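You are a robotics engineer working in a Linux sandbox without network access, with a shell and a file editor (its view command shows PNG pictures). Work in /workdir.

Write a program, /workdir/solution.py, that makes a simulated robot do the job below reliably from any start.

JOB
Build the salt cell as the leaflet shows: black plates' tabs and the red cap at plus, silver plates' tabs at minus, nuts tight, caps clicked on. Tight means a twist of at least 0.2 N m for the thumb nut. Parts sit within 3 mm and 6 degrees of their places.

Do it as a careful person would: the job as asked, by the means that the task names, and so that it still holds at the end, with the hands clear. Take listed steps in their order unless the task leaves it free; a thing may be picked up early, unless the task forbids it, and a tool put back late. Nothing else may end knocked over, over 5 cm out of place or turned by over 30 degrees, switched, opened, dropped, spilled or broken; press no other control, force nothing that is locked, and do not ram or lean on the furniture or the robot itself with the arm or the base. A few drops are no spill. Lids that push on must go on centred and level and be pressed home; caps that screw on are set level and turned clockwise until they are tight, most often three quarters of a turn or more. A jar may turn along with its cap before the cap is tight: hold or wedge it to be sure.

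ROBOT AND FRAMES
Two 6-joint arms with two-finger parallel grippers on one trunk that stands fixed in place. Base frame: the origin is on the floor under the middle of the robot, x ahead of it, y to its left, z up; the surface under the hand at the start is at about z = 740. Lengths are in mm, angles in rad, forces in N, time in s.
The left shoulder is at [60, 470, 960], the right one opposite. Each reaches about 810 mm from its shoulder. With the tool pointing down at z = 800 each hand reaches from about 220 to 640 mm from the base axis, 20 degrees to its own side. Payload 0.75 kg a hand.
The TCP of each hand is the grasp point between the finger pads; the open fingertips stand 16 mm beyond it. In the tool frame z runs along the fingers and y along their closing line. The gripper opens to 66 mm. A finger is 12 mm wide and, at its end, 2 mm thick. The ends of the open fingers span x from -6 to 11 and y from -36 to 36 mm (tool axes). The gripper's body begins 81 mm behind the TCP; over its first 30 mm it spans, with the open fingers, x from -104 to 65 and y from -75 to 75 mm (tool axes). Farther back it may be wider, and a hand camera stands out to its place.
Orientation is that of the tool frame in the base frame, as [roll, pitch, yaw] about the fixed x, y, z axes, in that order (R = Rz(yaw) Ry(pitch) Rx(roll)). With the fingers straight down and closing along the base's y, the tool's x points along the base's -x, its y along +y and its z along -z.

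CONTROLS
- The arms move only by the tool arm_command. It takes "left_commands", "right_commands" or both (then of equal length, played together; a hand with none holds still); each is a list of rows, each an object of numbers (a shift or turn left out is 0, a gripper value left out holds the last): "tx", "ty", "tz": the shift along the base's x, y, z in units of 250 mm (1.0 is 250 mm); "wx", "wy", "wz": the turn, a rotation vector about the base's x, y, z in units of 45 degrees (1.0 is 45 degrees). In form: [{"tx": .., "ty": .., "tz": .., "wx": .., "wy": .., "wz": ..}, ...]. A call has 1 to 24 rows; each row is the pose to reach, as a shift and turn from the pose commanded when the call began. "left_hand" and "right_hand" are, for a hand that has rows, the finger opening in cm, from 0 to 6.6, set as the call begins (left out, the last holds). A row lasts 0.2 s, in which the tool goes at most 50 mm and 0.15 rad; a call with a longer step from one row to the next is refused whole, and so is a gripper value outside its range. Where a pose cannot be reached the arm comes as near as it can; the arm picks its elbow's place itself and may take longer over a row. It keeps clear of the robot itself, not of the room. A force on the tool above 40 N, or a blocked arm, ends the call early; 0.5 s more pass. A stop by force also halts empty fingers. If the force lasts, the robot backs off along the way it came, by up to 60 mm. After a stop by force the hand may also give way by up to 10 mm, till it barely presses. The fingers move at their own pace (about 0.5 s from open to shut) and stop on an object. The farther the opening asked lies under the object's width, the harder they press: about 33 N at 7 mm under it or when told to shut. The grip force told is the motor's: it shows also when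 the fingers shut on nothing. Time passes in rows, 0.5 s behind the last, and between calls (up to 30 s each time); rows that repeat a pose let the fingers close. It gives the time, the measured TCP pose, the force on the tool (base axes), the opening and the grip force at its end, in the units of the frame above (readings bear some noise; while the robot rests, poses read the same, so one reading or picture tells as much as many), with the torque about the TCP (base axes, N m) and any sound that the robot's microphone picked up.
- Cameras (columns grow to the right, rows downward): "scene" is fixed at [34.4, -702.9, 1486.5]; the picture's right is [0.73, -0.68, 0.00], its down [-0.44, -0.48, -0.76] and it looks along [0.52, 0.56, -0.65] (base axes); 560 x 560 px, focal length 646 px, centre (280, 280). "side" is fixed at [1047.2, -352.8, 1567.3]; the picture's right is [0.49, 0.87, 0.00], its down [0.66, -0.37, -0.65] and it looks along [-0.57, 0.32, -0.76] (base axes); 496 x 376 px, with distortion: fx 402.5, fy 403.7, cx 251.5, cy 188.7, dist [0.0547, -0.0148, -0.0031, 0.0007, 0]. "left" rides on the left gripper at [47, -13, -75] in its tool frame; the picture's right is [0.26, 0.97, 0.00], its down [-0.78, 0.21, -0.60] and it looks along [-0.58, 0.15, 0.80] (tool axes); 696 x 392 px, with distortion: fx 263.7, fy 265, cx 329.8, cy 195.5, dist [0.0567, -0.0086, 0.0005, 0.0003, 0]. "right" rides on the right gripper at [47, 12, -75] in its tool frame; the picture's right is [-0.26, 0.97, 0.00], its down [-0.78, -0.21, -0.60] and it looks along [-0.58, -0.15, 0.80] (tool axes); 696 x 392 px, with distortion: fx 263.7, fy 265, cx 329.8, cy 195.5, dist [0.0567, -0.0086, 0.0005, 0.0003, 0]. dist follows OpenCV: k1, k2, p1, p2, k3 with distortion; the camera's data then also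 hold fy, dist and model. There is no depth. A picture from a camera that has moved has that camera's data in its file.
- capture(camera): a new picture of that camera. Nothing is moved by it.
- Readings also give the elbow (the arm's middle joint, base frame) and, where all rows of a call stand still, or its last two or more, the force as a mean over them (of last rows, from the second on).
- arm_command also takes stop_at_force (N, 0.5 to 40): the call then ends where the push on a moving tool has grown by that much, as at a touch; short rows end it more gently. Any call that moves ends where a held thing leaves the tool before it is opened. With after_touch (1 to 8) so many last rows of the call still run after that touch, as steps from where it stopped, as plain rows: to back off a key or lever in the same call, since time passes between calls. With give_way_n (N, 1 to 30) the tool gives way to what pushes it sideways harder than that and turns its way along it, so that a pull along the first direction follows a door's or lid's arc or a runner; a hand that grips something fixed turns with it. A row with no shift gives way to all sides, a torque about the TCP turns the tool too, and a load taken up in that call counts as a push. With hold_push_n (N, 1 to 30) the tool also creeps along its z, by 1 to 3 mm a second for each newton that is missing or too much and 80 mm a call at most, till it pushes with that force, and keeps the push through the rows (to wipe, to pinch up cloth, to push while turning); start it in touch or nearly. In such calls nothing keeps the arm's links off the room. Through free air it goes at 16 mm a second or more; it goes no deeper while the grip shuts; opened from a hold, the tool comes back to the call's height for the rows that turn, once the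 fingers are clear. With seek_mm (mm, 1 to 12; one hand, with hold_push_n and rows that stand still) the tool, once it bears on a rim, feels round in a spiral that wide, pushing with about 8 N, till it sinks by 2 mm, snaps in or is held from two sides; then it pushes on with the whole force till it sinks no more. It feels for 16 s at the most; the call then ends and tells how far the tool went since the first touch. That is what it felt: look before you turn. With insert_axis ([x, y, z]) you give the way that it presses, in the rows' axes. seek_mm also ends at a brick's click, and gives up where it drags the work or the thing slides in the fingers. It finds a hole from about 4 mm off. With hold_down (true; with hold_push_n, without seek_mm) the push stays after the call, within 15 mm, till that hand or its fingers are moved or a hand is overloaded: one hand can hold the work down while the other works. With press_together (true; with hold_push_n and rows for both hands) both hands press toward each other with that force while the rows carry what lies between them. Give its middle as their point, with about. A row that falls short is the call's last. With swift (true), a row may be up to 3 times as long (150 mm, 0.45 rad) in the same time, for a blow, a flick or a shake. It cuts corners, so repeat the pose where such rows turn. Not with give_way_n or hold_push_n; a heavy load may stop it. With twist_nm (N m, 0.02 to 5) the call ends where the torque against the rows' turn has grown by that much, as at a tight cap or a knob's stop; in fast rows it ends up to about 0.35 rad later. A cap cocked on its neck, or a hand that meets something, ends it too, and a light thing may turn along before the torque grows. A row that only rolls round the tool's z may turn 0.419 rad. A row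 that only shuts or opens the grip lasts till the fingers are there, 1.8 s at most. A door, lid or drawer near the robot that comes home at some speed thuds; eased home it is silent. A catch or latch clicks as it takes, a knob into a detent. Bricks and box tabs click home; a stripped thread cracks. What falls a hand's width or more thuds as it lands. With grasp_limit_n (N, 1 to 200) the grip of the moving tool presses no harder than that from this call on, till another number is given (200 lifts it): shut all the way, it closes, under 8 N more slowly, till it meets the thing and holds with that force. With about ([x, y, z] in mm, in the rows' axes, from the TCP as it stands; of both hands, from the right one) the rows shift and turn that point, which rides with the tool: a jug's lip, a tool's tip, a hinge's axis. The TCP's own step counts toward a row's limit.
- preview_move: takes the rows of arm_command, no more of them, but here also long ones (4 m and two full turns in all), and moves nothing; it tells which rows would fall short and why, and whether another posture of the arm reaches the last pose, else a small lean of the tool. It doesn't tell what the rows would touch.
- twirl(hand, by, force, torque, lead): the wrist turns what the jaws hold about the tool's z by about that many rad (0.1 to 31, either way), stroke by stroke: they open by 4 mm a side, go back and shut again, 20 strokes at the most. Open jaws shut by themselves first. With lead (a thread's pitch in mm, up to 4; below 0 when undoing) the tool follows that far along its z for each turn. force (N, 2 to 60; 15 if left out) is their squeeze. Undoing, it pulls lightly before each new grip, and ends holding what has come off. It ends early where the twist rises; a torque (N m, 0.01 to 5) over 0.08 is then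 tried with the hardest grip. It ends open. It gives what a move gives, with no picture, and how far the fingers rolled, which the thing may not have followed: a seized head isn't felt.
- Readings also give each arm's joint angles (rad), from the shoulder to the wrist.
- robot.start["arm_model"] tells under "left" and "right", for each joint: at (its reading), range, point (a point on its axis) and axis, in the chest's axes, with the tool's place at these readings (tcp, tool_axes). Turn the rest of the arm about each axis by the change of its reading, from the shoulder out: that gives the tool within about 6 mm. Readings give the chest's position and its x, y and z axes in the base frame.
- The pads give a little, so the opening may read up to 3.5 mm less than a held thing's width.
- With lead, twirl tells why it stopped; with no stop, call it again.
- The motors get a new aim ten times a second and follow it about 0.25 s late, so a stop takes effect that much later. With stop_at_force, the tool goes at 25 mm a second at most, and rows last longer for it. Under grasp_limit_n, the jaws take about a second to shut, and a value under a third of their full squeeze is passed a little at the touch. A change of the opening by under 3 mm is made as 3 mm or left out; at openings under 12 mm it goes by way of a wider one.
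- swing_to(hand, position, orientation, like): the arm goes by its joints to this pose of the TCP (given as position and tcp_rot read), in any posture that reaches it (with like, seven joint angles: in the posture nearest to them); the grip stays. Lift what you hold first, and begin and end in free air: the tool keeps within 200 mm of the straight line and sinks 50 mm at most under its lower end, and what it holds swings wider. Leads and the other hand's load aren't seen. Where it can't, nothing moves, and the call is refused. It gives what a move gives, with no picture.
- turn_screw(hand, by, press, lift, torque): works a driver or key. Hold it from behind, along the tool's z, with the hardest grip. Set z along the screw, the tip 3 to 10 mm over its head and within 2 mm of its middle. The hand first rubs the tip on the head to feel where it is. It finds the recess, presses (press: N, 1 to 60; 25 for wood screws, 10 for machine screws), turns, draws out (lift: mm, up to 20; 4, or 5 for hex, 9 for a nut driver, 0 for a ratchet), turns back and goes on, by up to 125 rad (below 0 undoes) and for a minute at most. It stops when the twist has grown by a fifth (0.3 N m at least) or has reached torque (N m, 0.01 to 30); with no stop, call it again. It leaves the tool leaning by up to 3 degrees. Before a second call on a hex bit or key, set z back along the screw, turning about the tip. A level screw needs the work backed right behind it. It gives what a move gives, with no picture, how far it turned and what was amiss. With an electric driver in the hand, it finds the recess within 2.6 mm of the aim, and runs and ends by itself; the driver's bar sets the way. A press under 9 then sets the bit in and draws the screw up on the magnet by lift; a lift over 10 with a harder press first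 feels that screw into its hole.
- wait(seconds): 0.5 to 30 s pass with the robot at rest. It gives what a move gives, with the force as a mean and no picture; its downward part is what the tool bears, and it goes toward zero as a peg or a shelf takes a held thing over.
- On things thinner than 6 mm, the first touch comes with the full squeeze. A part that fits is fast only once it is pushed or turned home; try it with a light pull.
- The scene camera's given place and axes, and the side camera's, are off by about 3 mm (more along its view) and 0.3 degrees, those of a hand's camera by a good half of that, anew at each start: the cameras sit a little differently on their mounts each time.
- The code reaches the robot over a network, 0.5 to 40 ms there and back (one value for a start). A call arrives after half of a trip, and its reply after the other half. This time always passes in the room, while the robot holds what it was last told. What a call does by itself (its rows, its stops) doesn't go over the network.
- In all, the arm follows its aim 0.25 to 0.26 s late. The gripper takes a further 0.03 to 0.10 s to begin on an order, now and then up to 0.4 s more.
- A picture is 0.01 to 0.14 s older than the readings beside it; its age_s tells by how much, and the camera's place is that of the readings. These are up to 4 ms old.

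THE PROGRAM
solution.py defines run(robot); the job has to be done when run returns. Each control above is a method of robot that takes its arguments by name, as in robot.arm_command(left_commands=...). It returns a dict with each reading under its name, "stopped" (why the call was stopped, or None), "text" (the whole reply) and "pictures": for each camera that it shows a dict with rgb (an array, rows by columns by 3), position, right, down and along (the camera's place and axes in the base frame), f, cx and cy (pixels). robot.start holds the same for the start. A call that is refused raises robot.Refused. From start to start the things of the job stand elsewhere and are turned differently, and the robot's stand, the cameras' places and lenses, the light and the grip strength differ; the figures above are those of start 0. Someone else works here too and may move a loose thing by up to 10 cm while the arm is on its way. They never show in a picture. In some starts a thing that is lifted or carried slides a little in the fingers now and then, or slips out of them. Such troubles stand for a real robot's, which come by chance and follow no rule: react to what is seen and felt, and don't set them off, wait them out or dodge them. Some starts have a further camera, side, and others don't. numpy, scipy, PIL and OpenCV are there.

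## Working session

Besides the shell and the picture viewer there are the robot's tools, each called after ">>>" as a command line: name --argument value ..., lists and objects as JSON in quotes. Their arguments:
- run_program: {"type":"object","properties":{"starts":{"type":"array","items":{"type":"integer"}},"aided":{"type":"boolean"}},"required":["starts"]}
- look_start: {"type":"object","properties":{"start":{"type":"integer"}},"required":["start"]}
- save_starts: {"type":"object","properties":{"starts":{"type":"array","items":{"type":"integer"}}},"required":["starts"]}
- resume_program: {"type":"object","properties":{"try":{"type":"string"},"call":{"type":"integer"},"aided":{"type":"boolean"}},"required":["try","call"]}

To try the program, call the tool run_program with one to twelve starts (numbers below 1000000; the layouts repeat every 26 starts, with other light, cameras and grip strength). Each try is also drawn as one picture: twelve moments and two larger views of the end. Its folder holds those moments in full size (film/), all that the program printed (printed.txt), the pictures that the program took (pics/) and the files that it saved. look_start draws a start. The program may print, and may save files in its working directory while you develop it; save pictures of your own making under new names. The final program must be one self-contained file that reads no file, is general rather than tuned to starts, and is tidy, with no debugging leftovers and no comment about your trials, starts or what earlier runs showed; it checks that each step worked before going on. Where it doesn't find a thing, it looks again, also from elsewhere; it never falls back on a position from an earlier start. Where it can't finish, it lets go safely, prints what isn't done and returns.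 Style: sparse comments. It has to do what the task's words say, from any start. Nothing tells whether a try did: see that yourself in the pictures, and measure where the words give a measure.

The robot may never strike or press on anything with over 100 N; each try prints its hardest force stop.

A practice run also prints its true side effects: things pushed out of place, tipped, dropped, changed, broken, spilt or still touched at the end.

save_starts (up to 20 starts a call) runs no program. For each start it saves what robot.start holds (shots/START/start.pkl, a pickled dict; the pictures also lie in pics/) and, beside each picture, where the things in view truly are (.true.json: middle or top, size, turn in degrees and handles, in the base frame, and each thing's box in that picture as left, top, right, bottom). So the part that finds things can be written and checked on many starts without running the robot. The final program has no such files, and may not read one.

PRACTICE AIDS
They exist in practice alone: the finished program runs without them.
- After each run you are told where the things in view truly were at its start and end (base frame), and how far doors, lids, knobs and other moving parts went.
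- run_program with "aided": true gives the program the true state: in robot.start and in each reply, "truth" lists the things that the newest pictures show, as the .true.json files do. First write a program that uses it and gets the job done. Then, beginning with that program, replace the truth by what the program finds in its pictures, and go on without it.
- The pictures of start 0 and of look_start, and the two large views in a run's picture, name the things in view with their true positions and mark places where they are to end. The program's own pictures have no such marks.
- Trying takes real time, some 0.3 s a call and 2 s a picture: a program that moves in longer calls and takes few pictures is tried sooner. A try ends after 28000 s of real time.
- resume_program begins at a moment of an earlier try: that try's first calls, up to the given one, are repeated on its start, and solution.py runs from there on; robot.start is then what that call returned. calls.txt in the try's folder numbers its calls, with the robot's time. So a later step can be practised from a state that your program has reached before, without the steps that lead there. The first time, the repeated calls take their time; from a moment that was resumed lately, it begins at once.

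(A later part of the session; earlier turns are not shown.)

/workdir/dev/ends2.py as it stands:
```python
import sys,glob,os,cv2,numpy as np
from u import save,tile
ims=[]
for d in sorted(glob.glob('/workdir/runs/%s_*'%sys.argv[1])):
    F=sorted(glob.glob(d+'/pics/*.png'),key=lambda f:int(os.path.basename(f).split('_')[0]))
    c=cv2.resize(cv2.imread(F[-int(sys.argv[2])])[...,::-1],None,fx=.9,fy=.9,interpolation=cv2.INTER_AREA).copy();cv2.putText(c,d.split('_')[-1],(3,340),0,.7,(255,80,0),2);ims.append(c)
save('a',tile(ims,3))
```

View /workdir/v/a.png

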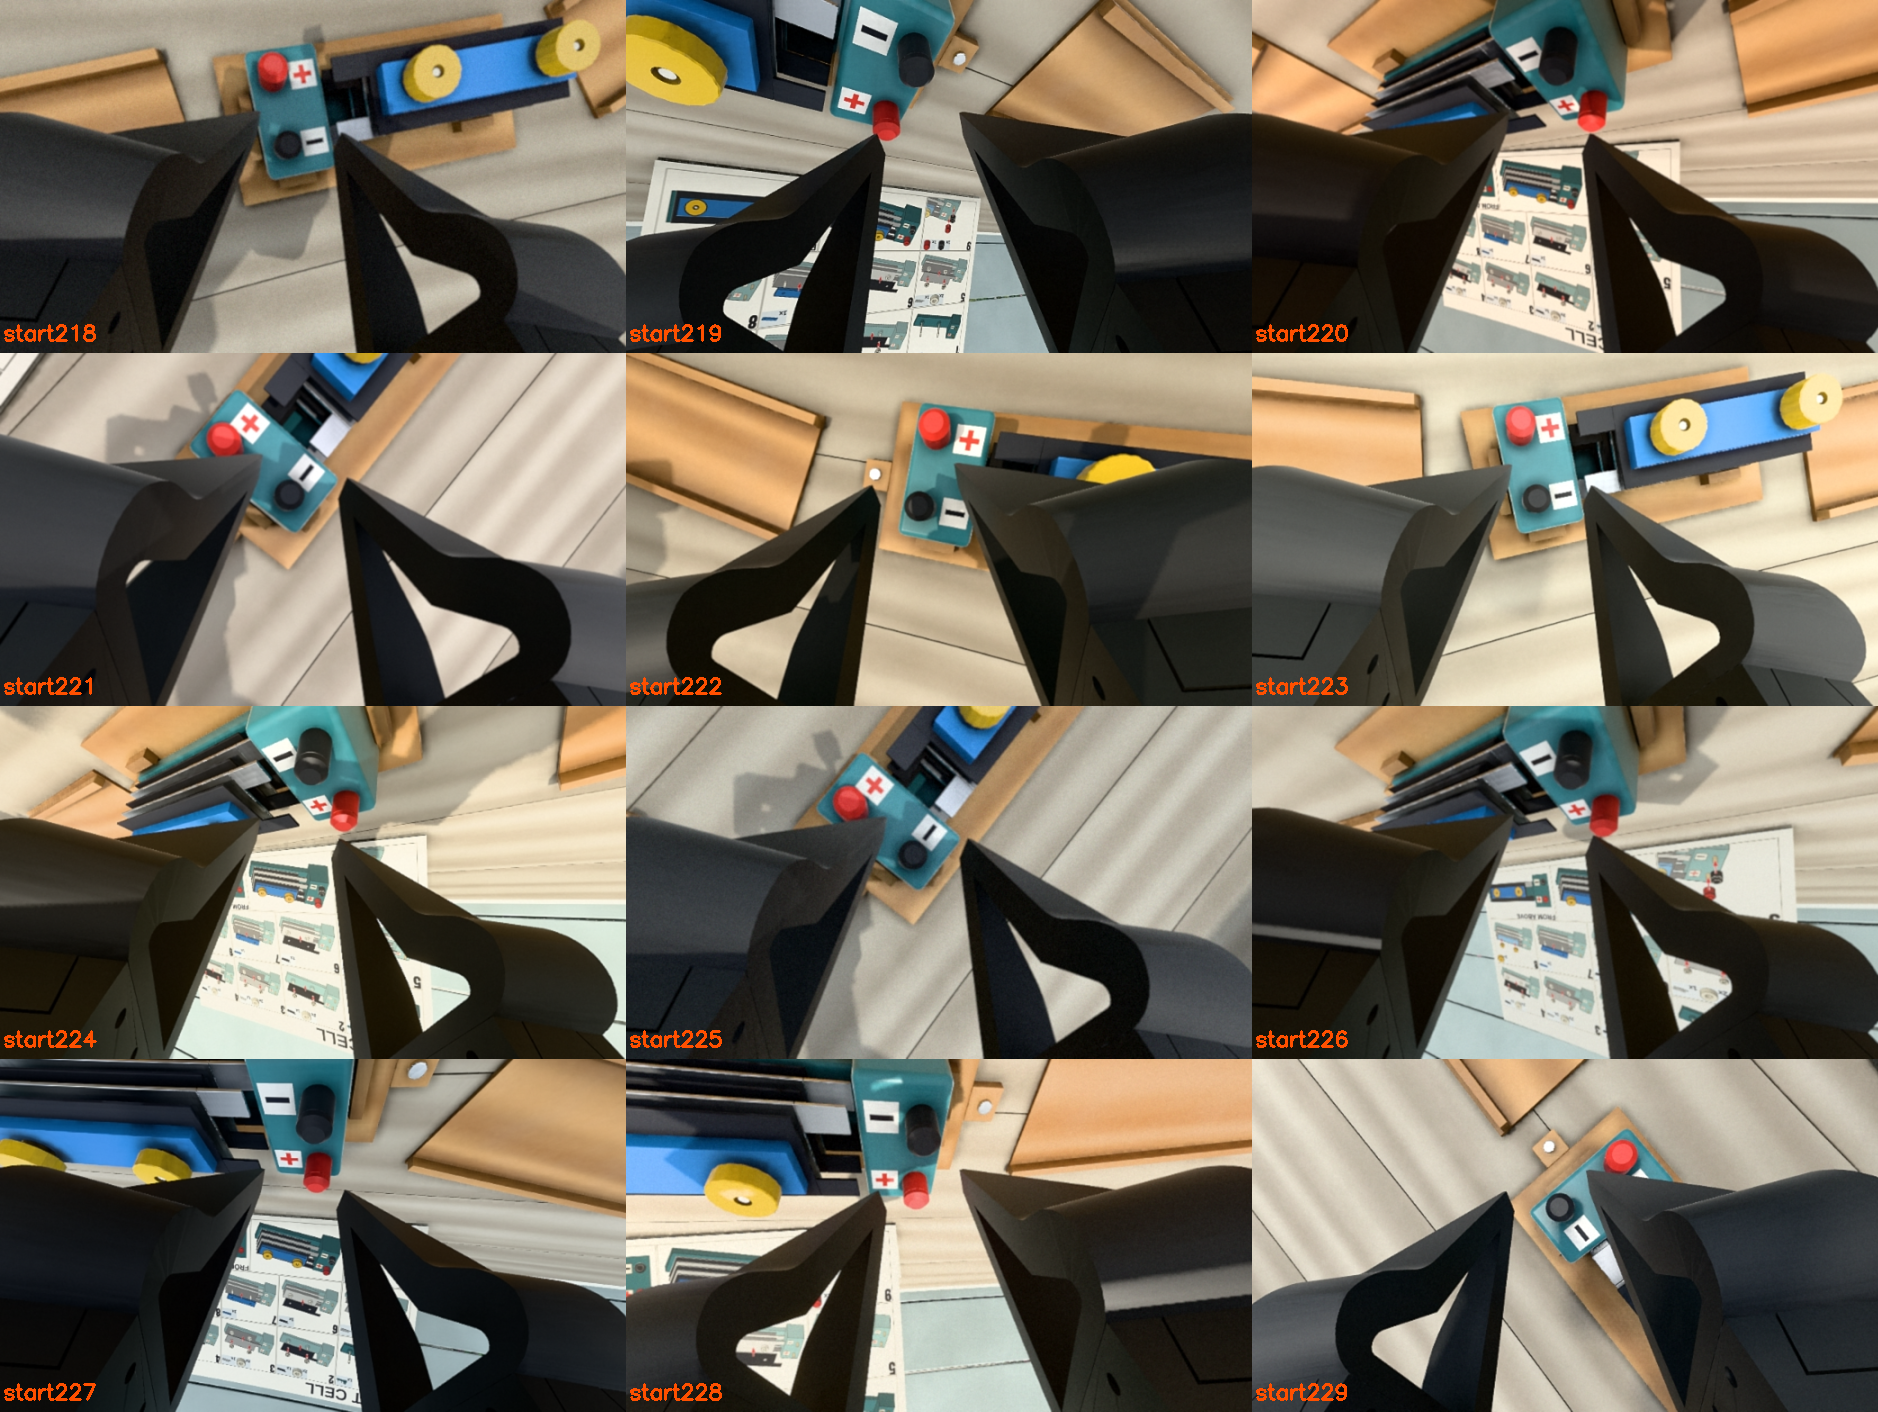

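>>> run_program --starts '[230,231,232,233,234,235,236,237,238,239,240,241]'

```text
start 230: the program ran to its end; ended at 1597 s after 857 calls; force stops 0; side effects: none; picture: runs/049_start230/film.png
truly, at the start (base frame, mm): anode plate middle [560.0, 230.0, 755.0], turned -156.0 degrees; spacer ring middle [284.0, -250.0, 744.0], turned 119.0 degrees; spacer ring middle [635.0, -66.0, 744.0], turned 7.0 degrees; cathode plate middle [538.0, -368.0, 755.0], turned -159.0 degrees; spacer ring middle [311.0, -33.0, 744.0], turned 178.0 degrees; spacer ring middle [400.0, 28.0, 744.0], turned -67.0 degrees; anode plate middle [593.0, 157.0, 755.0], turned -156.0 degrees; spacer ring middle [304.0, 154.0, 744.0], turned 51.0 degrees; spacer ring middle [685.0, -198.0, 744.0], turned -131.0 degrees; cathode plate middle [567.0, -443.0, 755.0], turned -159.0 degrees; spacer ring middle [364.0, 239.0, 744.0], turned 70.0 degrees; spacer ring middle [412.0, -501.0, 744.0], turned 118.0 degrees; anode plate middle [625.0, 84.0, 755.0], turned -156.0 degrees; clamp bar middle [585.0, -521.0, 758.0], turned 21.0 degrees; thumb nut middle [407.0, -165.0, 747.0], turned -14.0 degrees; thumb nut middle [332.0, -217.0, 747.0], turned 27.0 degrees
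truly, at the end (base frame, mm): anode plate middle [548.0, -188.0, 788.0], turned -90.0 degrees; spacer ring middle [549.0, -160.0, 774.0], turned 87.0 degrees; spacer ring middle [549.0, -160.0, 783.0], turned 63.0 degrees; cathode plate middle [548.0, -188.0, 798.0], turned -90.0 degrees; spacer ring middle [549.0, -160.0, 793.0], turned 153.0 degrees; spacer ring middle [549.0, -240.0, 793.0], turned -105.0 degrees; anode plate middle [549.0, -189.0, 769.0], turned -90.0 degrees; spacer ring middle [548.0, -160.0, 803.0], turned 23.0 degrees; spacer ring middle [549.0, -240.0, 783.0], turned -57.0 degrees; cathode plate middle [549.0, -188.0, 778.0], turned -90.0 degrees; spacer ring middle [548.0, -240.0, 803.0], turned -25.0 degrees; spacer ring middle [549.0, -240.0, 774.0], turned 149.0 degrees; anode plate middle [548.0, -189.0, 808.0], turned -90.0 degrees; clamp bar middle [548.0, -200.0, 813.0], turned 90.0 degrees; thumb nut middle [549.0, -240.0, 824.0], turned -178.0 degrees; thumb nut middle [549.0, -160.0, 824.0], turned -174.0 degrees

start 231: the program ran to its end; ended at 1737 s after 928 calls; force stops 0; side effects: none; picture: runs/049_start231/film.png
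truly, at the start (base frame, mm): anode plate middle [508.0, 320.0, 755.0], turned -176.0 degrees; spacer ring middle [748.0, 291.0, 744.0], turned 155.0 degrees; spacer ring middle [642.0, -190.0, 744.0], turned 104.0 degrees; cathode plate middle [696.0, -294.0, 755.0], turned 152.0 degrees; spacer ring middle [346.0, 247.0, 744.0], turned 115.0 degrees; spacer ring middle [417.0, -193.0, 744.0], turned -165.0 degrees; anode plate middle [514.0, 241.0, 755.0], turned -176.0 degrees; spacer ring middle [416.0, 3.0, 744.0], turned -42.0 degrees; spacer ring middle [497.0, -449.0, 744.0], turned 167.0 degrees; cathode plate middle [657.0, -365.0, 755.0], turned 152.0 degrees; spacer ring middle [361.0, 134.0, 744.0], turned -71.0 degrees; spacer ring middle [457.0, -237.0, 744.0], turned 162.0 degrees; anode plate middle [520.0, 161.0, 755.0], turned -176.0 degrees; clamp bar middle [610.0, -430.0, 758.0], turned -28.0 degrees; thumb nut middle [467.0, -121.0, 747.0], turned 33.0 degrees; thumb nut middle [310.0, -123.0, 747.0], turned -56.0 degrees
truly, at the end (base frame, mm): anode plate middle [549.0, -89.0, 809.0], turned -89.0 degrees; spacer ring middle [550.0, -140.0, 804.0], turned 45.0 degrees; spacer ring middle [550.0, -140.0, 784.0], turned 131.0 degrees; cathode plate middle [550.0, -89.0, 799.0], turned -89.0 degrees; spacer ring middle [549.0, -60.0, 804.0], turned 93.0 degrees; spacer ring middle [551.0, -140.0, 774.0], turned -157.0 degrees; anode plate middle [549.0, -90.0, 789.0], turned -89.0 degrees; spacer ring middle [549.0, -60.0, 794.0], turned -71.0 degrees; cathode plate middle [550.0, -89.0, 779.0], turned -89.0 degrees; spacer ring middle [551.0, -140.0, 794.0], turned -82.0 degrees; spacer ring middle [550.0, -60.0, 784.0], turned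 -162.0 degrees; anode plate middle [550.0, -88.0, 769.0], turned -90.0 degrees; clamp bar middle [550.0, -100.0, 814.0], turned 91.0 degrees; thumb nut middle [551.0, -140.0, 825.0], turned 136.0 degrees; thumb nut middle [550.0, -60.0, 825.0], turned -110.0 degrees; red terminal cap middle [570.0, 21.0, 808.0], turned 176.0 degrees

start 232: the program ran to its end; ended at 1454 s after 829 calls; force stops 0; side effects: none; picture: runs/049_start232/film.png
truly, at the start (base frame, mm): anode plate middle [647.0, 271.0, 755.0], turned 160.0 degrees; spacer ring middle [397.0, 1.0, 744.0], turned -57.0 degrees; spacer ring middle [435.0, -160.0, 744.0], turned -49.0 degrees; cathode plate middle [623.0, -277.0, 755.0], turned 179.0 degrees; spacer ring middle [323.0, 353.0, 744.0], turned 105.0 degrees; spacer ring middle [394.0, -42.0, 744.0], turned -175.0 degrees; anode plate middle [620.0, 196.0, 755.0], turned 160.0 degrees; spacer ring middle [378.0, 370.0, 744.0], turned 65.0 degrees; spacer ring middle [483.0, -529.0, 744.0], turned 141.0 degrees; cathode plate middle [622.0, -357.0, 755.0], turned 179.0 degrees; spacer ring middle [456.0, 162.0, 744.0], turned 107.0 degrees; spacer ring middle [386.0, -437.0, 744.0], turned -157.0 degrees; anode plate middle [592.0, 121.0, 755.0], turned 160.0 degrees; clamp bar middle [609.0, -437.0, 758.0], turned -1.0 degrees; thumb nut middle [392.0, -110.0, 747.0], turned 15.0 degrees; thumb nut middle [260.0, -160.0, 747.0], turned 0.0 degrees
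truly, at the end (base frame, mm): anode plate middle [549.0, -89.0, 808.0], turned -91.0 degrees; spacer ring middle [550.0, -60.0, 793.0], turned -93.0 degrees; spacer ring middle [550.0, -59.0, 783.0], turned -59.0 degrees; cathode plate middle [550.0, -88.0, 778.0], turned -90.0 degrees; spacer ring middle [550.0, -60.0, 803.0], turned 67.0 degrees; spacer ring middle [550.0, -139.0, 783.0], turned 174.0 degrees; anode plate middle [550.0, -89.0, 788.0], turned -90.0 degrees; spacer ring middle [549.0, -140.0, 803.0], turned 12.0 degrees; cathode plate middle [549.0, -89.0, 798.0], turned -91.0 degrees; spacer ring middle [549.0, -139.0, 793.0], turned 82.0 degrees; anode plate middle [550.0, -89.0, 769.0], turned -90.0 degrees; clamp bar middle [549.0, -100.0, 813.0], turned 89.0 degrees; thumb nut middle [550.0, -139.0, 825.0], turned -136.0 degrees; thumb nut middle [550.0, -59.0, 825.0], turned 168.0 degrees; red terminal cap middle [572.0, 21.0, 808.0], turned 111.0 degrees; black terminal cap middle [530.0, 22.0, 808.0], turned 175.0 degrees

start 233: the program ran to its end; ended at 1444 s after 800 calls; force stops 0; side effects: none; picture: runs/049_start233/film.png
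truly, at the start (base frame, mm): anode plate middle [580.0, 347.0, 755.0], turned 178.0 degrees; spacer ring middle [348.0, -56.0, 744.0], turned -119.0 degrees; spacer ring middle [700.0, -388.0, 744.0], turned -81.0 degrees; cathode plate middle [597.0, -288.0, 755.0], turned 172.0 degrees; spacer ring middle [472.0, 60.0, 744.0], turned -30.0 degrees; spacer ring middle [333.0, -125.0, 744.0], turned 168.0 degrees; anode plate middle [577.0, 267.0, 755.0], turned 178.0 degrees; spacer ring middle [455.0, 266.0, 744.0], turned -10.0 degrees; spacer ring middle [255.0, -156.0, 744.0], turned -3.0 degrees; cathode plate middle [586.0, -367.0, 755.0], turned 172.0 degrees; spacer ring middle [696.0, 147.0, 744.0], turned -77.0 degrees; spacer ring middle [333.0, -242.0, 744.0], turned 67.0 degrees; anode plate middle [573.0, 187.0, 755.0], turned 178.0 degrees; clamp bar middle [564.0, -445.0, 758.0], turned -8.0 degrees; thumb nut middle [450.0, -59.0, 747.0], turned 60.0 degrees; thumb nut middle [435.0, -110.0, 747.0], turned 24.0 degrees
truly, at the end (base frame, mm): anode plate middle [549.0, -88.0, 809.0], turned -90.0 degrees; spacer ring middle [549.0, -139.0, 784.0], turned -132.0 degrees; spacer ring middle [549.0, -60.0, 794.0], turned -45.0 degrees; cathode plate middle [550.0, -89.0, 799.0], turned -90.0 degrees; spacer ring middle [549.0, -140.0, 794.0], turned -70.0 degrees; spacer ring middle [549.0, -59.0, 784.0], turned -130.0 degrees; anode plate middle [550.0, -88.0, 789.0], turned -90.0 degrees; spacer ring middle [549.0, -60.0, 804.0], turned -49.0 degrees; spacer ring middle [549.0, -139.0, 774.0], turned 60.0 degrees; cathode plate middle [549.0, -88.0, 779.0], turned -90.0 degrees; spacer ring middle [549.0, -139.0, 804.0], turned -62.0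 degrees; spacer ring middle [550.0, -59.0, 774.0], turned 127.0 degrees; anode plate middle [550.0, -88.0, 769.0], turned -90.0 degrees; clamp bar middle [549.0, -99.0, 813.0], turned 90.0 degrees; thumb nut middle [550.0, -139.0, 825.0], turned 39.0 degrees; thumb nut middle [550.0, -59.0, 825.0], turned -16.0 degrees

start 234: the program ran to its end; ended at 1613 s after 912 calls; force stops 0; side effects: none; picture: runs/049_start234/film.png
truly, at the start (base frame, mm): anode plate middle [658.0, 277.0, 755.0], turned 163.0 degrees; spacer ring middle [442.0, 303.0, 744.0], turned -94.0 degrees; spacer ring middle [468.0, -301.0, 744.0], turned 27.0 degrees; cathode plate middle [588.0, -280.0, 755.0], turned -172.0 degrees; spacer ring middle [323.0, -66.0, 744.0], turned 165.0 degrees; spacer ring middle [652.0, -59.0, 744.0], turned 40.0 degrees; anode plate middle [635.0, 201.0, 755.0], turned 163.0 degrees; spacer ring middle [562.0, 433.0, 744.0], turned 125.0 degrees; spacer ring middle [362.0, -323.0, 744.0], turned 5.0 degrees; cathode plate middle [599.0, -359.0, 755.0], turned -172.0 degrees; spacer ring middle [463.0, 146.0, 744.0], turned -97.0 degrees; spacer ring middle [359.0, -393.0, 744.0], turned 49.0 degrees; anode plate middle [611.0, 125.0, 755.0], turned 163.0 degrees; clamp bar middle [599.0, -439.0, 758.0], turned 8.0 degrees; thumb nut middle [425.0, -116.0, 747.0], turned -53.0 degrees; thumb nut middle [445.0, -197.0, 747.0], turned 143.0 degrees
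truly, at the end (base frame, mm): anode plate middle [549.0, -90.0, 808.0], turned -90.0 degrees; spacer ring middle [549.0, -61.0, 803.0], turned -154.0 degrees; spacer ring middle [549.0, -61.0, 783.0], turned 68.0 degrees; cathode plate middle [550.0, -89.0, 779.0], turned -90.0 degrees; spacer ring middle [549.0, -141.0, 783.0], turned 138.0 degrees; spacer ring middle [549.0, -60.0, 793.0], turned 70.0 degrees; anode plate middle [549.0, -89.0, 788.0], turned -89.0 degrees; spacer ring middle [550.0, -140.0, 803.0], turned 65.0 degrees; spacer ring middle [549.0, -140.0, 774.0], turned 41.0 degrees; cathode plate middle [550.0, -90.0, 798.0], turned -89.0 degrees; spacer ring middle [549.0, -141.0, 793.0], turned -131.0 degrees; spacer ring middle [549.0, -61.0, 774.0], turned 153.0 degrees; anode plate middle [549.0, -90.0, 769.0], turned -90.0 degrees; clamp bar middle [549.0, -100.0, 813.0], turned -90.0 degrees; thumb nut middle [550.0, -141.0, 825.0], turned 176.0 degrees; thumb nut middle [549.0, -61.0, 825.0], turned -8.0 degrees

start 235: the program ran to its end; ended at 1736 s after 1098 calls; force stops 0; side effects: none; picture: runs/049_start235/film.png
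truly, at the start (base frame, mm): anode plate middle [610.0, 369.0, 755.0], turned -150.0 degrees; spacer ring middle [467.0, 43.0, 744.0], turned -86.0 degrees; spacer ring middle [433.0, -441.0, 744.0], turned -8.0 degrees; cathode plate middle [631.0, -220.0, 755.0], turned 180.0 degrees; spacer ring middle [354.0, 89.0, 744.0], turned -83.0 degrees; spacer ring middle [383.0, -47.0, 744.0], turned 24.0 degrees; anode plate middle [650.0, 299.0, 755.0], turned -150.0 degrees; spacer ring middle [357.0, 202.0, 744.0], turned 12.0 degrees; spacer ring middle [505.0, -369.0, 744.0], turned -164.0 degrees; cathode plate middle [631.0, -300.0, 755.0], turned 180.0 degrees; spacer ring middle [487.0, 206.0, 744.0], turned -178.0 degrees; spacer ring middle [460.0, -124.0, 744.0], turned -111.0 degrees; anode plate middle [691.0, 230.0, 755.0], turned -150.0 degrees; clamp bar middle [620.0, -380.0, 758.0], turned 0.0 degrees; thumb nut middle [385.0, -1.0, 747.0], turned -56.0 degrees; thumb nut middle [435.0, -35.0, 747.0], turned 47.0 degrees
truly, at the end (base frame, mm): anode plate middle [600.0, -39.0, 809.0], turned -90.0 degrees; spacer ring middle [601.0, -90.0, 794.0], turned -98.0 degrees; spacer ring middle [601.0, -91.0, 774.0], turned 76.0 degrees; cathode plate middle [600.0, -39.0, 799.0], turned -90.0 degrees; spacer ring middle [600.0, -11.0, 774.0], turned -82.0 degrees; spacer ring middle [600.0, -10.0, 784.0], turned 60.0 degrees; anode plate middle [601.0, -39.0, 789.0], turned -90.0 degrees; spacer ring middle [600.0, -90.0, 804.0], turned -24.0 degrees; spacer ring middle [601.0, -90.0, 784.0], turned -69.0 degrees; cathode plate middle [600.0, -39.0, 779.0], turned -90.0 degrees; spacer ring middle [600.0, -10.0, 804.0], turned 119.0 degrees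; spacer ring middle [600.0, -10.0, 794.0], turned -64.0 degrees; anode plate middle [600.0, -39.0, 769.0], turned -90.0 degrees; clamp bar middle [600.0, -50.0, 814.0], turned 90.0 degrees; thumb nut middle [601.0, -10.0, 825.0], turned -114.0 degrees; thumb nut middle [601.0, -90.0, 825.0], turned 57.0 degrees

start 236: the program ran to its end; ended at 1464 s after 820 calls; force stops 0; side effects: none; picture: runs/049_start236/film.png
truly, at the start (base frame, mm): anode plate middle [573.0, 328.0, 755.0], turned 173.0 degrees; spacer ring middle [422.0, 269.0, 744.0], turned -46.0 degrees; spacer ring middle [353.0, -261.0, 744.0], turned -154.0 degrees; cathode plate middle [563.0, -314.0, 755.0], turned -177.0 degrees; spacer ring middle [343.0, 131.0, 744.0], turned -126.0 degrees; spacer ring middle [454.0, -277.0, 744.0], turned 137.0 degrees; anode plate middle [564.0, 249.0, 755.0], turned 173.0 degrees; spacer ring middle [309.0, 174.0, 744.0], turned -76.0 degrees; spacer ring middle [402.0, -490.0, 744.0], turned 56.0 degrees; cathode plate middle [567.0, -394.0, 755.0], turned -177.0 degrees; spacer ring middle [694.0, 234.0, 744.0], turned 113.0 degrees; spacer ring middle [428.0, -65.0, 744.0], turned 2.0 degrees; anode plate middle [554.0, 169.0, 755.0], turned 173.0 degrees; clamp bar middle [560.0, -475.0, 758.0], turned 3.0 degrees; thumb nut middle [380.0, -20.0, 747.0], turned -163.0 degrees; thumb nut middle [446.0, -194.0, 747.0], turned -115.0 degrees
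truly, at the end (base frame, mm): anode plate middle [549.0, -91.0, 809.0], turned -90.0 degrees; spacer ring middle [550.0, -61.0, 804.0], turned -70.0 degrees; spacer ring middle [550.0, -140.0, 774.0], turned -130.0 degrees; cathode plate middle [549.0, -90.0, 799.0], turned -90.0 degrees; spacer ring middle [550.0, -61.0, 794.0], turned -158.0 degrees; spacer ring middle [550.0, -61.0, 784.0], turned -175.0 degrees; anode plate middle [550.0, -90.0, 789.0], turned -90.0 degrees; spacer ring middle [550.0, -141.0, 794.0], turned -89.0 degrees; spacer ring middle [550.0, -61.0, 774.0], turned 151.0 degrees; cathode plate middle [550.0, -90.0, 779.0], turned -89.0 degrees; spacer ring middle [550.0, -141.0, 804.0], turned 81.0 degrees; spacer ring middle [550.0, -141.0, 784.0], turned -20.0 degrees; anode plate middle [550.0, -90.0, 769.0], turned -90.0 degrees; clamp bar middle [550.0, -102.0, 813.0], turned 90.0 degrees; thumb nut middle [550.0, -141.0, 825.0], turned -179.0 degrees; thumb nut middle [550.0, -61.0, 825.0], turned -128.0 degrees

start 237: the program ran to its end; ended at 1539 s after 823 calls; force stops 0; side effects: none; picture: runs/049_start237/film.png
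truly, at the start (base frame, mm): anode plate middle [488.0, 277.0, 755.0], turned -178.0 degrees; spacer ring middle [349.0, 96.0, 744.0], turned 113.0 degrees; spacer ring middle [484.0, -299.0, 744.0], turned 81.0 degrees; cathode plate middle [595.0, -354.0, 755.0], turned -176.0 degrees; spacer ring middle [411.0, -91.0, 744.0], turned 107.0 degrees; spacer ring middle [454.0, -384.0, 744.0], turned 138.0 degrees; anode plate middle [491.0, 197.0, 755.0], turned -178.0 degrees; spacer ring middle [618.0, 96.0, 744.0], turned -90.0 degrees; spacer ring middle [632.0, -157.0, 744.0], turned 120.0 degrees; cathode plate middle [600.0, -434.0, 755.0], turned -176.0 degrees; spacer ring middle [651.0, -112.0, 744.0], turned -40.0 degrees; spacer ring middle [275.0, -324.0, 744.0], turned 117.0 degrees; anode plate middle [494.0, 117.0, 755.0], turned -178.0 degrees; clamp bar middle [594.0, -515.0, 758.0], turned 4.0 degrees; thumb nut middle [452.0, -180.0, 747.0], turned 120.0 degrees; thumb nut middle [424.0, -270.0, 747.0], turned -108.0 degrees
truly, at the end (base frame, mm): anode plate middle [549.0, -140.0, 809.0], turned -90.0 degrees; spacer ring middle [549.0, -112.0, 804.0], turned 76.0 degrees; spacer ring middle [549.0, -191.0, 784.0], turned 92.0 degrees; cathode plate middle [549.0, -139.0, 779.0], turned -90.0 degrees; spacer ring middle [549.0, -191.0, 794.0], turned 92.0 degrees; spacer ring middle [550.0, -191.0, 774.0], turned 147.0 degrees; anode plate middle [549.0, -139.0, 789.0], turned -90.0 degrees; spacer ring middle [549.0, -191.0, 804.0], turned -92.0 degrees; spacer ring middle [549.0, -111.0, 784.0], turned 113.0 degrees; cathode plate middle [549.0, -140.0, 799.0], turned -90.0 degrees; spacer ring middle [549.0, -111.0, 794.0], turned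 -60.0 degrees; spacer ring middle [549.0, -111.0, 774.0], turned 82.0 degrees; anode plate middle [549.0, -141.0, 769.0], turned -90.0 degrees; clamp bar middle [549.0, -151.0, 813.0], turned 90.0 degrees; thumb nut middle [550.0, -191.0, 825.0], turned 120.0 degrees; thumb nut middle [549.0, -111.0, 825.0], turned -121.0 degrees

start 238: the program ran to its end; ended at 1413 s after 780 calls; force stops 0; side effects: none; picture: runs/049_start238/film.png
truly, at the start (base frame, mm): anode plate middle [627.0, 291.0, 755.0], turned 179.0 degrees; spacer ring middle [497.0, 37.0, 744.0], turned -76.0 degrees; spacer ring middle [698.0, -153.0, 744.0], turned 101.0 degrees; cathode plate middle [562.0, -351.0, 755.0], turned 166.0 degrees; spacer ring middle [421.0, 145.0, 744.0], turned -67.0 degrees; spacer ring middle [413.0, -198.0, 744.0], turned -134.0 degrees; anode plate middle [625.0, 211.0, 755.0], turned 179.0 degrees; spacer ring middle [364.0, 44.0, 744.0], turned -59.0 degrees; spacer ring middle [323.0, -435.0, 744.0], turned 77.0 degrees; cathode plate middle [542.0, -428.0, 755.0], turned 166.0 degrees; spacer ring middle [409.0, 203.0, 744.0], turned -42.0 degrees; spacer ring middle [371.0, -230.0, 744.0], turned 3.0 degrees; anode plate middle [624.0, 131.0, 755.0], turned 179.0 degrees; clamp bar middle [511.0, -503.0, 758.0], turned -14.0 degrees; thumb nut middle [439.0, -29.0, 747.0], turned -167.0 degrees; thumb nut middle [428.0, -129.0, 747.0], turned 9.0 degrees
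truly, at the end (base frame, mm): anode plate middle [549.0, -140.0, 809.0], turned -90.0 degrees; spacer ring middle [549.0, -191.0, 794.0], turned -108.0 degrees; spacer ring middle [550.0, -111.0, 784.0], turned 37.0 degrees; cathode plate middle [549.0, -140.0, 799.0], turned -90.0 degrees; spacer ring middle [549.0, -112.0, 804.0], turned -73.0 degrees; anode plate middle [549.0, -140.0, 789.0], turned -90.0 degrees; spacer ring middle [549.0, -111.0, 794.0], turned -84.0 degrees; cathode plate middle [549.0, -140.0, 779.0], turned -90.0 degrees; spacer ring middle [548.0, -191.0, 804.0], turned -42.0 degrees; anode plate middle [549.0, -140.0, 769.0], turned -90.0 degrees; clamp bar middle [548.0, -152.0, 813.0], turned 90.0 degrees; thumb nut middle [549.0, -191.0, 825.0], turned 160.0 degrees; thumb nut middle [550.0, -111.0, 825.0], turned -29.0 degrees; red terminal cap middle [571.0, -30.0, 808.0], turned -174.0 degrees; black terminal cap middle [529.0, -30.0, 808.0], turned -171.0 degrees; plate rest middle [531.0, -426.0, 747.0], turned -104.0 degrees

start 239: the program ran to its end; ended at 1447 s after 812 calls; force stops 0; side effects: none; picture: runs/049_start239/film.png
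truly, at the start (base frame, mm): anode plate middle [521.0, 333.0, 755.0], turned 163.0 degrees; spacer ring middle [445.0, -263.0, 744.0], turned 65.0 degrees; spacer ring middle [407.0, -346.0, 744.0], turned -14.0 degrees; cathode plate middle [615.0, -276.0, 755.0], turned 178.0 degrees; spacer ring middle [342.0, 247.0, 744.0], turned 145.0 degrees; spacer ring middle [369.0, -260.0, 744.0], turned 16.0 degrees; anode plate middle [498.0, 257.0, 755.0], turned 163.0 degrees; spacer ring middle [622.0, 178.0, 744.0], turned -78.0 degrees; spacer ring middle [431.0, -421.0, 744.0], turned 174.0 degrees; cathode plate middle [612.0, -356.0, 755.0], turned 178.0 degrees; spacer ring middle [351.0, 10.0, 744.0], turned 166.0 degrees; spacer ring middle [457.0, -184.0, 744.0], turned -2.0 degrees; anode plate middle [475.0, 180.0, 755.0], turned 163.0 degrees; clamp bar middle [598.0, -436.0, 758.0], turned -2.0 degrees; thumb nut middle [408.0, -101.0, 747.0], turned -46.0 degrees; thumb nut middle [301.0, -213.0, 747.0], turned 17.0 degrees
truly, at the end (base frame, mm): anode plate middle [550.0, -91.0, 809.0], turned -89.0 degrees; spacer ring middle [550.0, -141.0, 784.0], turned 75.0 degrees; spacer ring middle [550.0, -61.0, 774.0], turned 53.0 degrees; cathode plate middle [549.0, -90.0, 799.0], turned -90.0 degrees; spacer ring middle [550.0, -61.0, 804.0], turned 157.0 degrees; spacer ring middle [550.0, -60.0, 784.0], turned 63.0 degrees; anode plate middle [550.0, -89.0, 789.0], turned -90.0 degrees; spacer ring middle [550.0, -141.0, 804.0], turned -125.0 degrees; spacer ring middle [550.0, -141.0, 774.0], turned -139.0 degrees; cathode plate middle [550.0, -89.0, 779.0], turned -90.0 degrees; spacer ring middle [550.0, -140.0, 794.0], turned 153.0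 degrees; spacer ring middle [550.0, -61.0, 794.0], turned -25.0 degrees; anode plate middle [551.0, -90.0, 769.0], turned -90.0 degrees; clamp bar middle [550.0, -100.0, 813.0], turned 90.0 degrees; thumb nut middle [551.0, -141.0, 825.0], turned -64.0 degrees; thumb nut middle [550.0, -61.0, 825.0], turned -51.0 degrees

start 240: the program ran to its end; ended at 1978 s after 1182 calls; force stops 0; side effects: none; picture: runs/049_start240/film.png
truly, at the start (base frame, mm): anode plate middle [687.0, 325.0, 755.0], turned 157.0 degrees; spacer ring middle [380.0, 361.0, 744.0], turned 149.0 degrees; spacer ring middle [669.0, -282.0, 744.0], turned 80.0 degrees; cathode plate middle [542.0, -260.0, 755.0], turned -174.0 degrees; spacer ring middle [469.0, 300.0, 744.0], turned 7.0 degrees; spacer ring middle [357.0, -263.0, 744.0], turned 38.0 degrees; anode plate middle [656.0, 251.0, 755.0], turned 157.0 degrees; spacer ring middle [449.0, 350.0, 744.0], turned -120.0 degrees; spacer ring middle [333.0, -70.0, 744.0], turned -131.0 degrees; cathode plate middle [550.0, -339.0, 755.0], turned -174.0 degrees; spacer ring middle [480.0, 240.0, 744.0], turned 160.0 degrees; spacer ring middle [466.0, -175.0, 744.0], turned -7.0 degrees; anode plate middle [625.0, 177.0, 755.0], turned 157.0 degrees; clamp bar middle [547.0, -420.0, 758.0], turned 6.0 degrees; thumb nut middle [419.0, -28.0, 747.0], turned 92.0 degrees; thumb nut middle [456.0, -124.0, 747.0], turned 137.0 degrees
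truly, at the end (base frame, mm): anode plate middle [599.0, -39.0, 808.0], turned -90.0 degrees; spacer ring middle [600.0, -9.0, 803.0], turned 123.0 degrees; spacer ring middle [600.0, -89.0, 783.0], turned 108.0 degrees; cathode plate middle [600.0, -39.0, 779.0], turned -90.0 degrees; spacer ring middle [600.0, -89.0, 793.0], turned -40.0 degrees; spacer ring middle [601.0, -89.0, 774.0], turned 94.0 degrees; anode plate middle [599.0, -39.0, 788.0], turned -90.0 degrees; spacer ring middle [600.0, -10.0, 774.0], turned -59.0 degrees; cathode plate middle [599.0, -39.0, 798.0], turned -90.0 degrees; spacer ring middle [600.0, -10.0, 793.0], turned 146.0 degrees; spacer ring middle [600.0, -10.0, 784.0], turned 31.0 degrees; anode plate middle [601.0, -39.0, 769.0], turned -90.0 degrees; clamp bar middle [599.0, -49.0, 813.0], turned -90.0 degrees; thumb nut middle [600.0, -9.0, 825.0], turned -38.0 degrees; thumb nut middle [600.0, -89.0, 825.0], turned -17.0 degrees; red terminal cap middle [621.0, 72.0, 808.0], turned 117.0 degrees

start 241: the program ran to its end; ended at 1425 s after 808 calls; force stops 0; side effects: none; picture: runs/049_start241/film.png
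truly, at the start (base frame, mm): anode plate middle [590.0, 226.0, 755.0], turned -174.0 degrees; spacer ring middle [375.0, -15.0, 744.0], turned 43.0 degrees; spacer ring middle [580.0, -508.0, 744.0], turned 58.0 degrees; cathode plate middle [695.0, -354.0, 755.0], turned -169.0 degrees; spacer ring middle [478.0, 100.0, 744.0], turned 4.0 degrees; spacer ring middle [434.0, -501.0, 744.0], turned 39.0 degrees; anode plate middle [598.0, 146.0, 755.0], turned -174.0 degrees; spacer ring middle [379.0, 215.0, 744.0], turned 123.0 degrees; spacer ring middle [349.0, -106.0, 744.0], turned 163.0 degrees; cathode plate middle [711.0, -432.0, 755.0], turned -169.0 degrees; spacer ring middle [359.0, 90.0, 744.0], turned -49.0 degrees; spacer ring middle [439.0, -188.0, 744.0], turned -49.0 degrees; anode plate middle [607.0, 67.0, 755.0], turned -174.0 degrees; clamp bar middle [716.0, -513.0, 758.0], turned 11.0 degrees; thumb nut middle [343.0, -215.0, 747.0], turned -107.0 degrees; thumb nut middle [399.0, -336.0, 747.0], turned -29.0 degrees
truly, at the end (base frame, mm): anode plate middle [549.0, -190.0, 808.0], turned -90.0 degrees; spacer ring middle [550.0, -161.0, 793.0], turned 33.0 degrees; spacer ring middle [549.0, -241.0, 783.0], turned 105.0 degrees; cathode plate middle [549.0, -189.0, 778.0], turned -90.0 degrees; spacer ring middle [550.0, -162.0, 803.0], turned -28.0 degrees; spacer ring middle [551.0, -161.0, 774.0], turned 62.0 degrees; anode plate middle [550.0, -189.0, 788.0], turned -91.0 degrees; spacer ring middle [549.0, -241.0, 773.0], turned 149.0 degrees; cathode plate middle [549.0, -191.0, 798.0], turned -90.0 degrees; spacer ring middle [549.0, -241.0, 793.0], turned -72.0 degrees; spacer ring middle [550.0, -161.0, 783.0], turned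 -47.0 degrees; anode plate middle [549.0, -190.0, 769.0], turned -91.0 degrees; clamp bar middle [549.0, -201.0, 813.0], turned 89.0 degrees; thumb nut middle [549.0, -241.0, 825.0], turned 68.0 degrees; thumb nut middle [550.0, -161.0, 825.0], turned 167.0 degrees; red terminal cap middle [572.0, -80.0, 808.0], turned 179.0 degrees
```

```bash
cd /workdir/dev; md5sum /workdir/solution.py final_048.py; cat /workdir/runs/049_*/printed.txt | wc -c; grep -n "#" /workdir/solution.py | grep -v -- "-----" | cut -c1-150; grep -nE "truth|open\(|LOG|print\(" /workdir/solution.py; python ends2.py 049 1
```

```text
b9eb0164c96d7d5a9e1496b9f54f3ffc  /workdir/solution.py
b9eb0164c96d7d5a9e1496b9f54f3ffc  final_048.py
0
18:TWIST_SCALE = np.array([1, 1, 1, 100, 100, 100])  # weighs a turn by what it does 100 mm away
95:# Red minus green, blue minus green and log brightness, relative to the table's colour; then their spreads.
215:# Each frame stands on the thing's underside. The cell's y leads from between the rods to its head, its x to plus.
246:# How many there are, the width between the pads, the opening to come down with, the pinched spot, its height over the
247:# fingertips, how freely the part turns in the grip about its own axes, and the turn (degrees) that leaves it the same.
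260:FACE_DOWN, END_FOR_END = frame(2 * UP, rot_y(np.pi)), frame(CAP_LENGTH * UP, rot_y(np.pi))  # of a plate, of a cap
283:# One finger in the tool frame, y counted outward from its pad: the tip, the waist and the knuckle.
288:RIMMED = [MATERIALS.index('white'), MATERIALS.index('yellow')]  # these show a rim even against their own flank
715:    STIFFNESS = np.array([43, 265, 227, 78, 37, 10.4]) * 1e3  # N mm per rad
717:    # Errors of the readings: joint offsets, give under load, the shoulder's twist, and a passing twist of the tool.
730:        self.way = np.zeros(6)  # how each joint last turned
731:        self.unsure = 0.9  # how much of a miss to put down to the aim
862:LEAFLET_BEHIND, LEAFLET_SIDE, LEAFLET_LEAN = 125, 330, 0.25  # the room behind the cell that is left to the leaflet
906:        gaps[:, len(HOUSING):] += 10 * (load is None)  # fingers may come down to the table
1047:PROOF = 0.85  # the share of a part's edges that has to show; less for one that has fallen among others
1048:SHADOW = 0.41  # a shadow may have the black cap's edges, so its colour may score only this much under that share
1049:CLEAR_LEAD = 8  # in edges, of one way round over another
1181:        self.interest = np.ones(len(SPOTS))  # how much another look at each spot is worth
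1182:        self.patience = np.ones(len(SPOTS))  # how much a doubtful find there adds to that
1314:TILTS = {np.pi: (12, 20, 28, 35, 39, 42), 0: (0, 12, 22, 30, 36, 41, 45, 49)}  # with the camera on top, and underneath
1474:FAIR = 5  # for a leg that costs less than this, no better one is sought
1484:        self.site = []  # the room that is kept free around the bar while plates are passed on
1747:NOSE = 2 * DEG  # a plate comes down with its near hole first
2013:        print(f'Stopped, since {trouble}. Not done: ' + ', '.join(kind for kind, _ in left))
```

View /workdir/v/a.png

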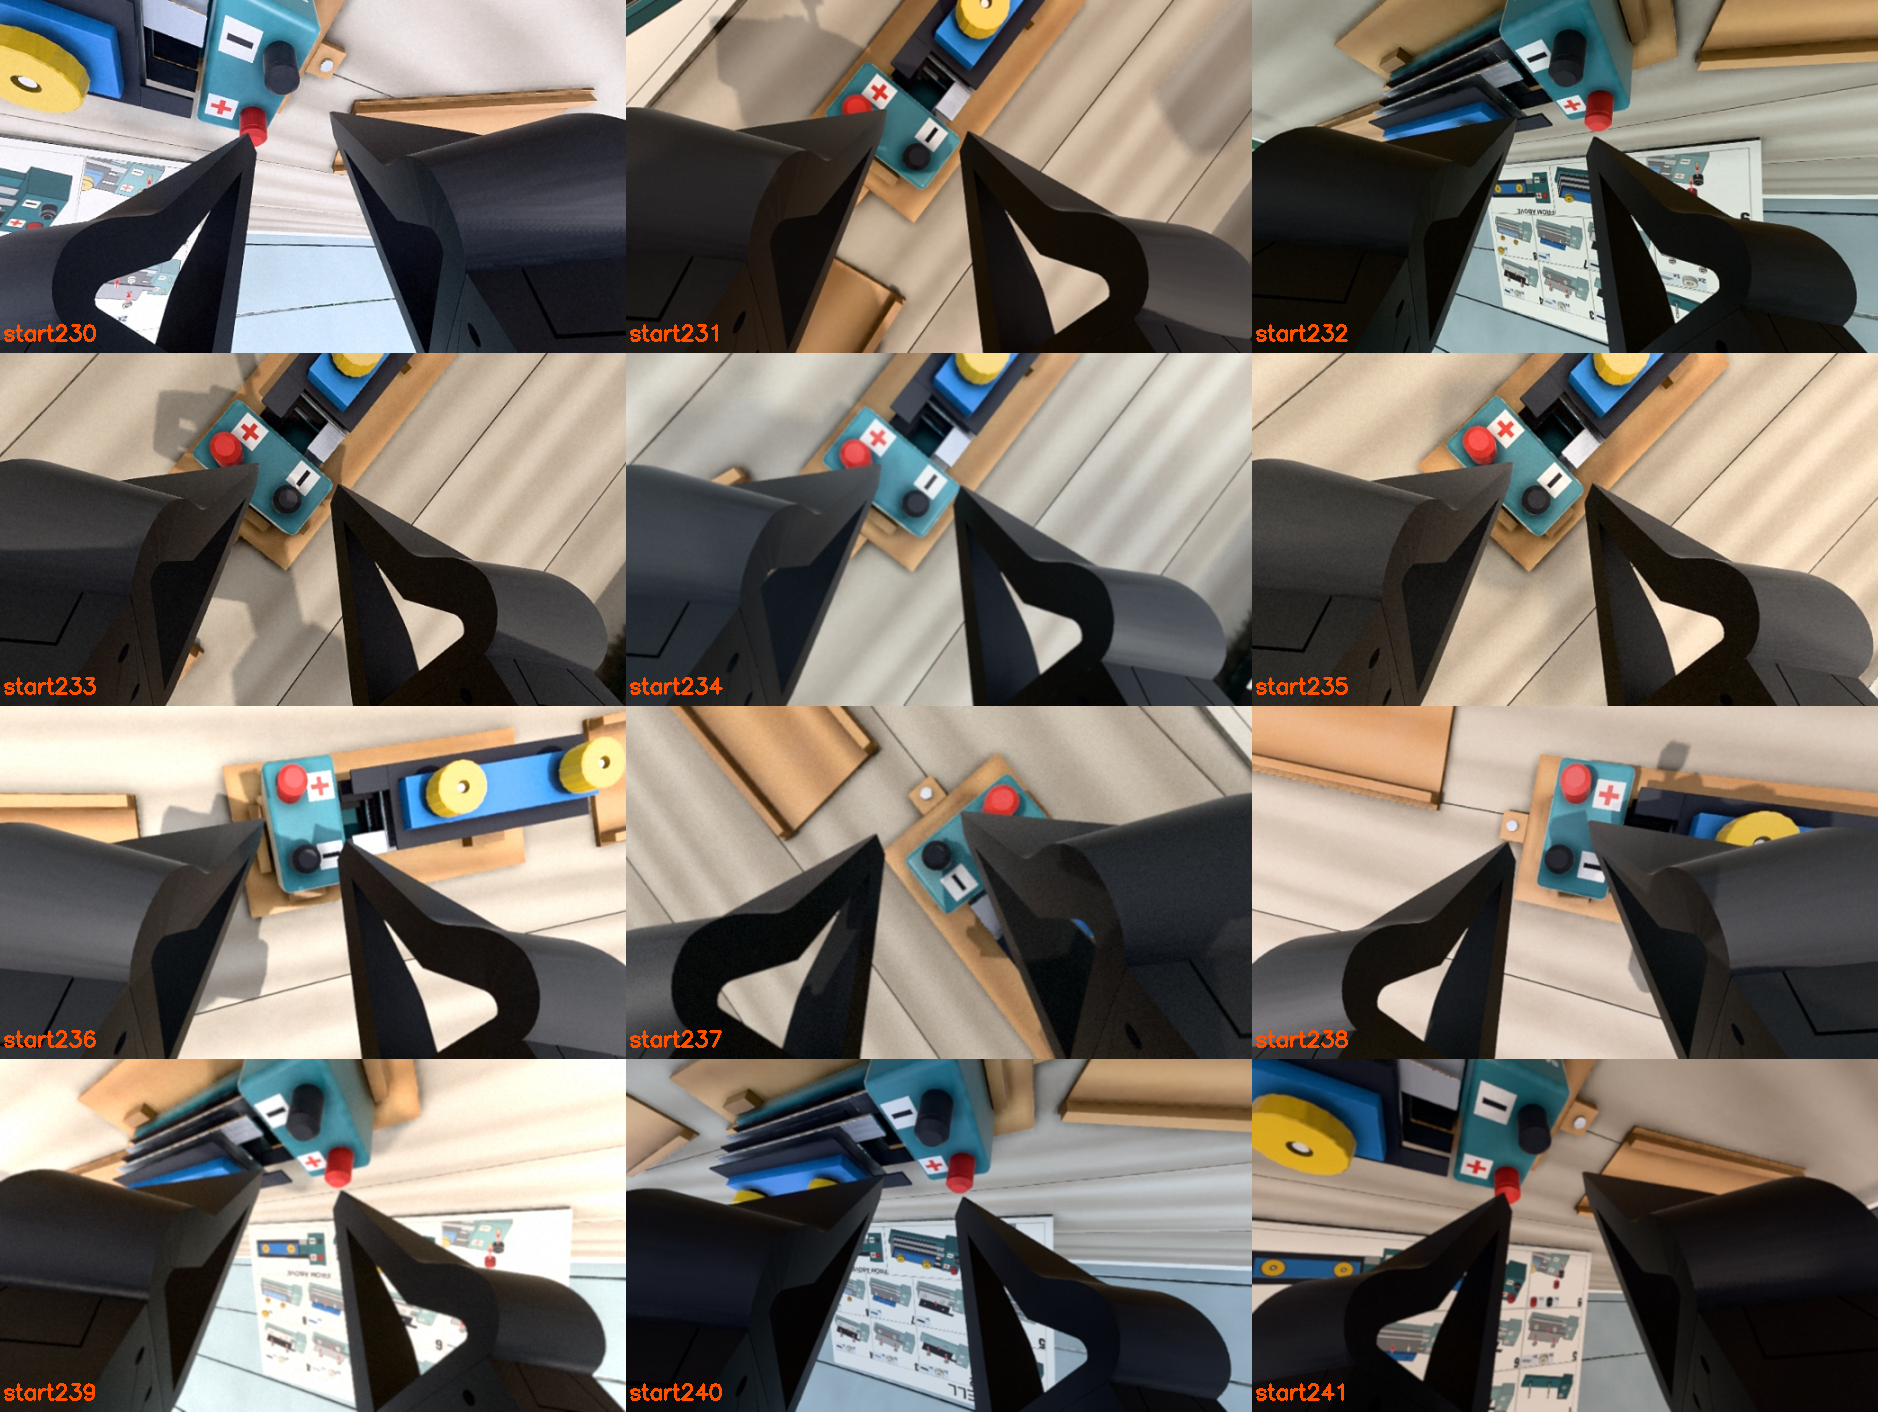

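```bash
cd /workdir && md5sum solution.py dev/final_048.py && wc -l solution.py && python -c "import ast;t=ast.parse(open('solution.py').read());print([n.name for n in t.body if isinstance(n,ast.FunctionDef) and n.name=='run'])" && (grep -nE "truth|open\(|pickle|imread|imwrite|\.json|np\.load|np\.save" solution.py || echo "no file access or truth")
```

```text
b9eb0164c96d7d5a9e1496b9f54f3ffc  solution.py
b9eb0164c96d7d5a9e1496b9f54f3ffc  dev/final_048.py
2014 solution.py
['run']
no file access or truth
```

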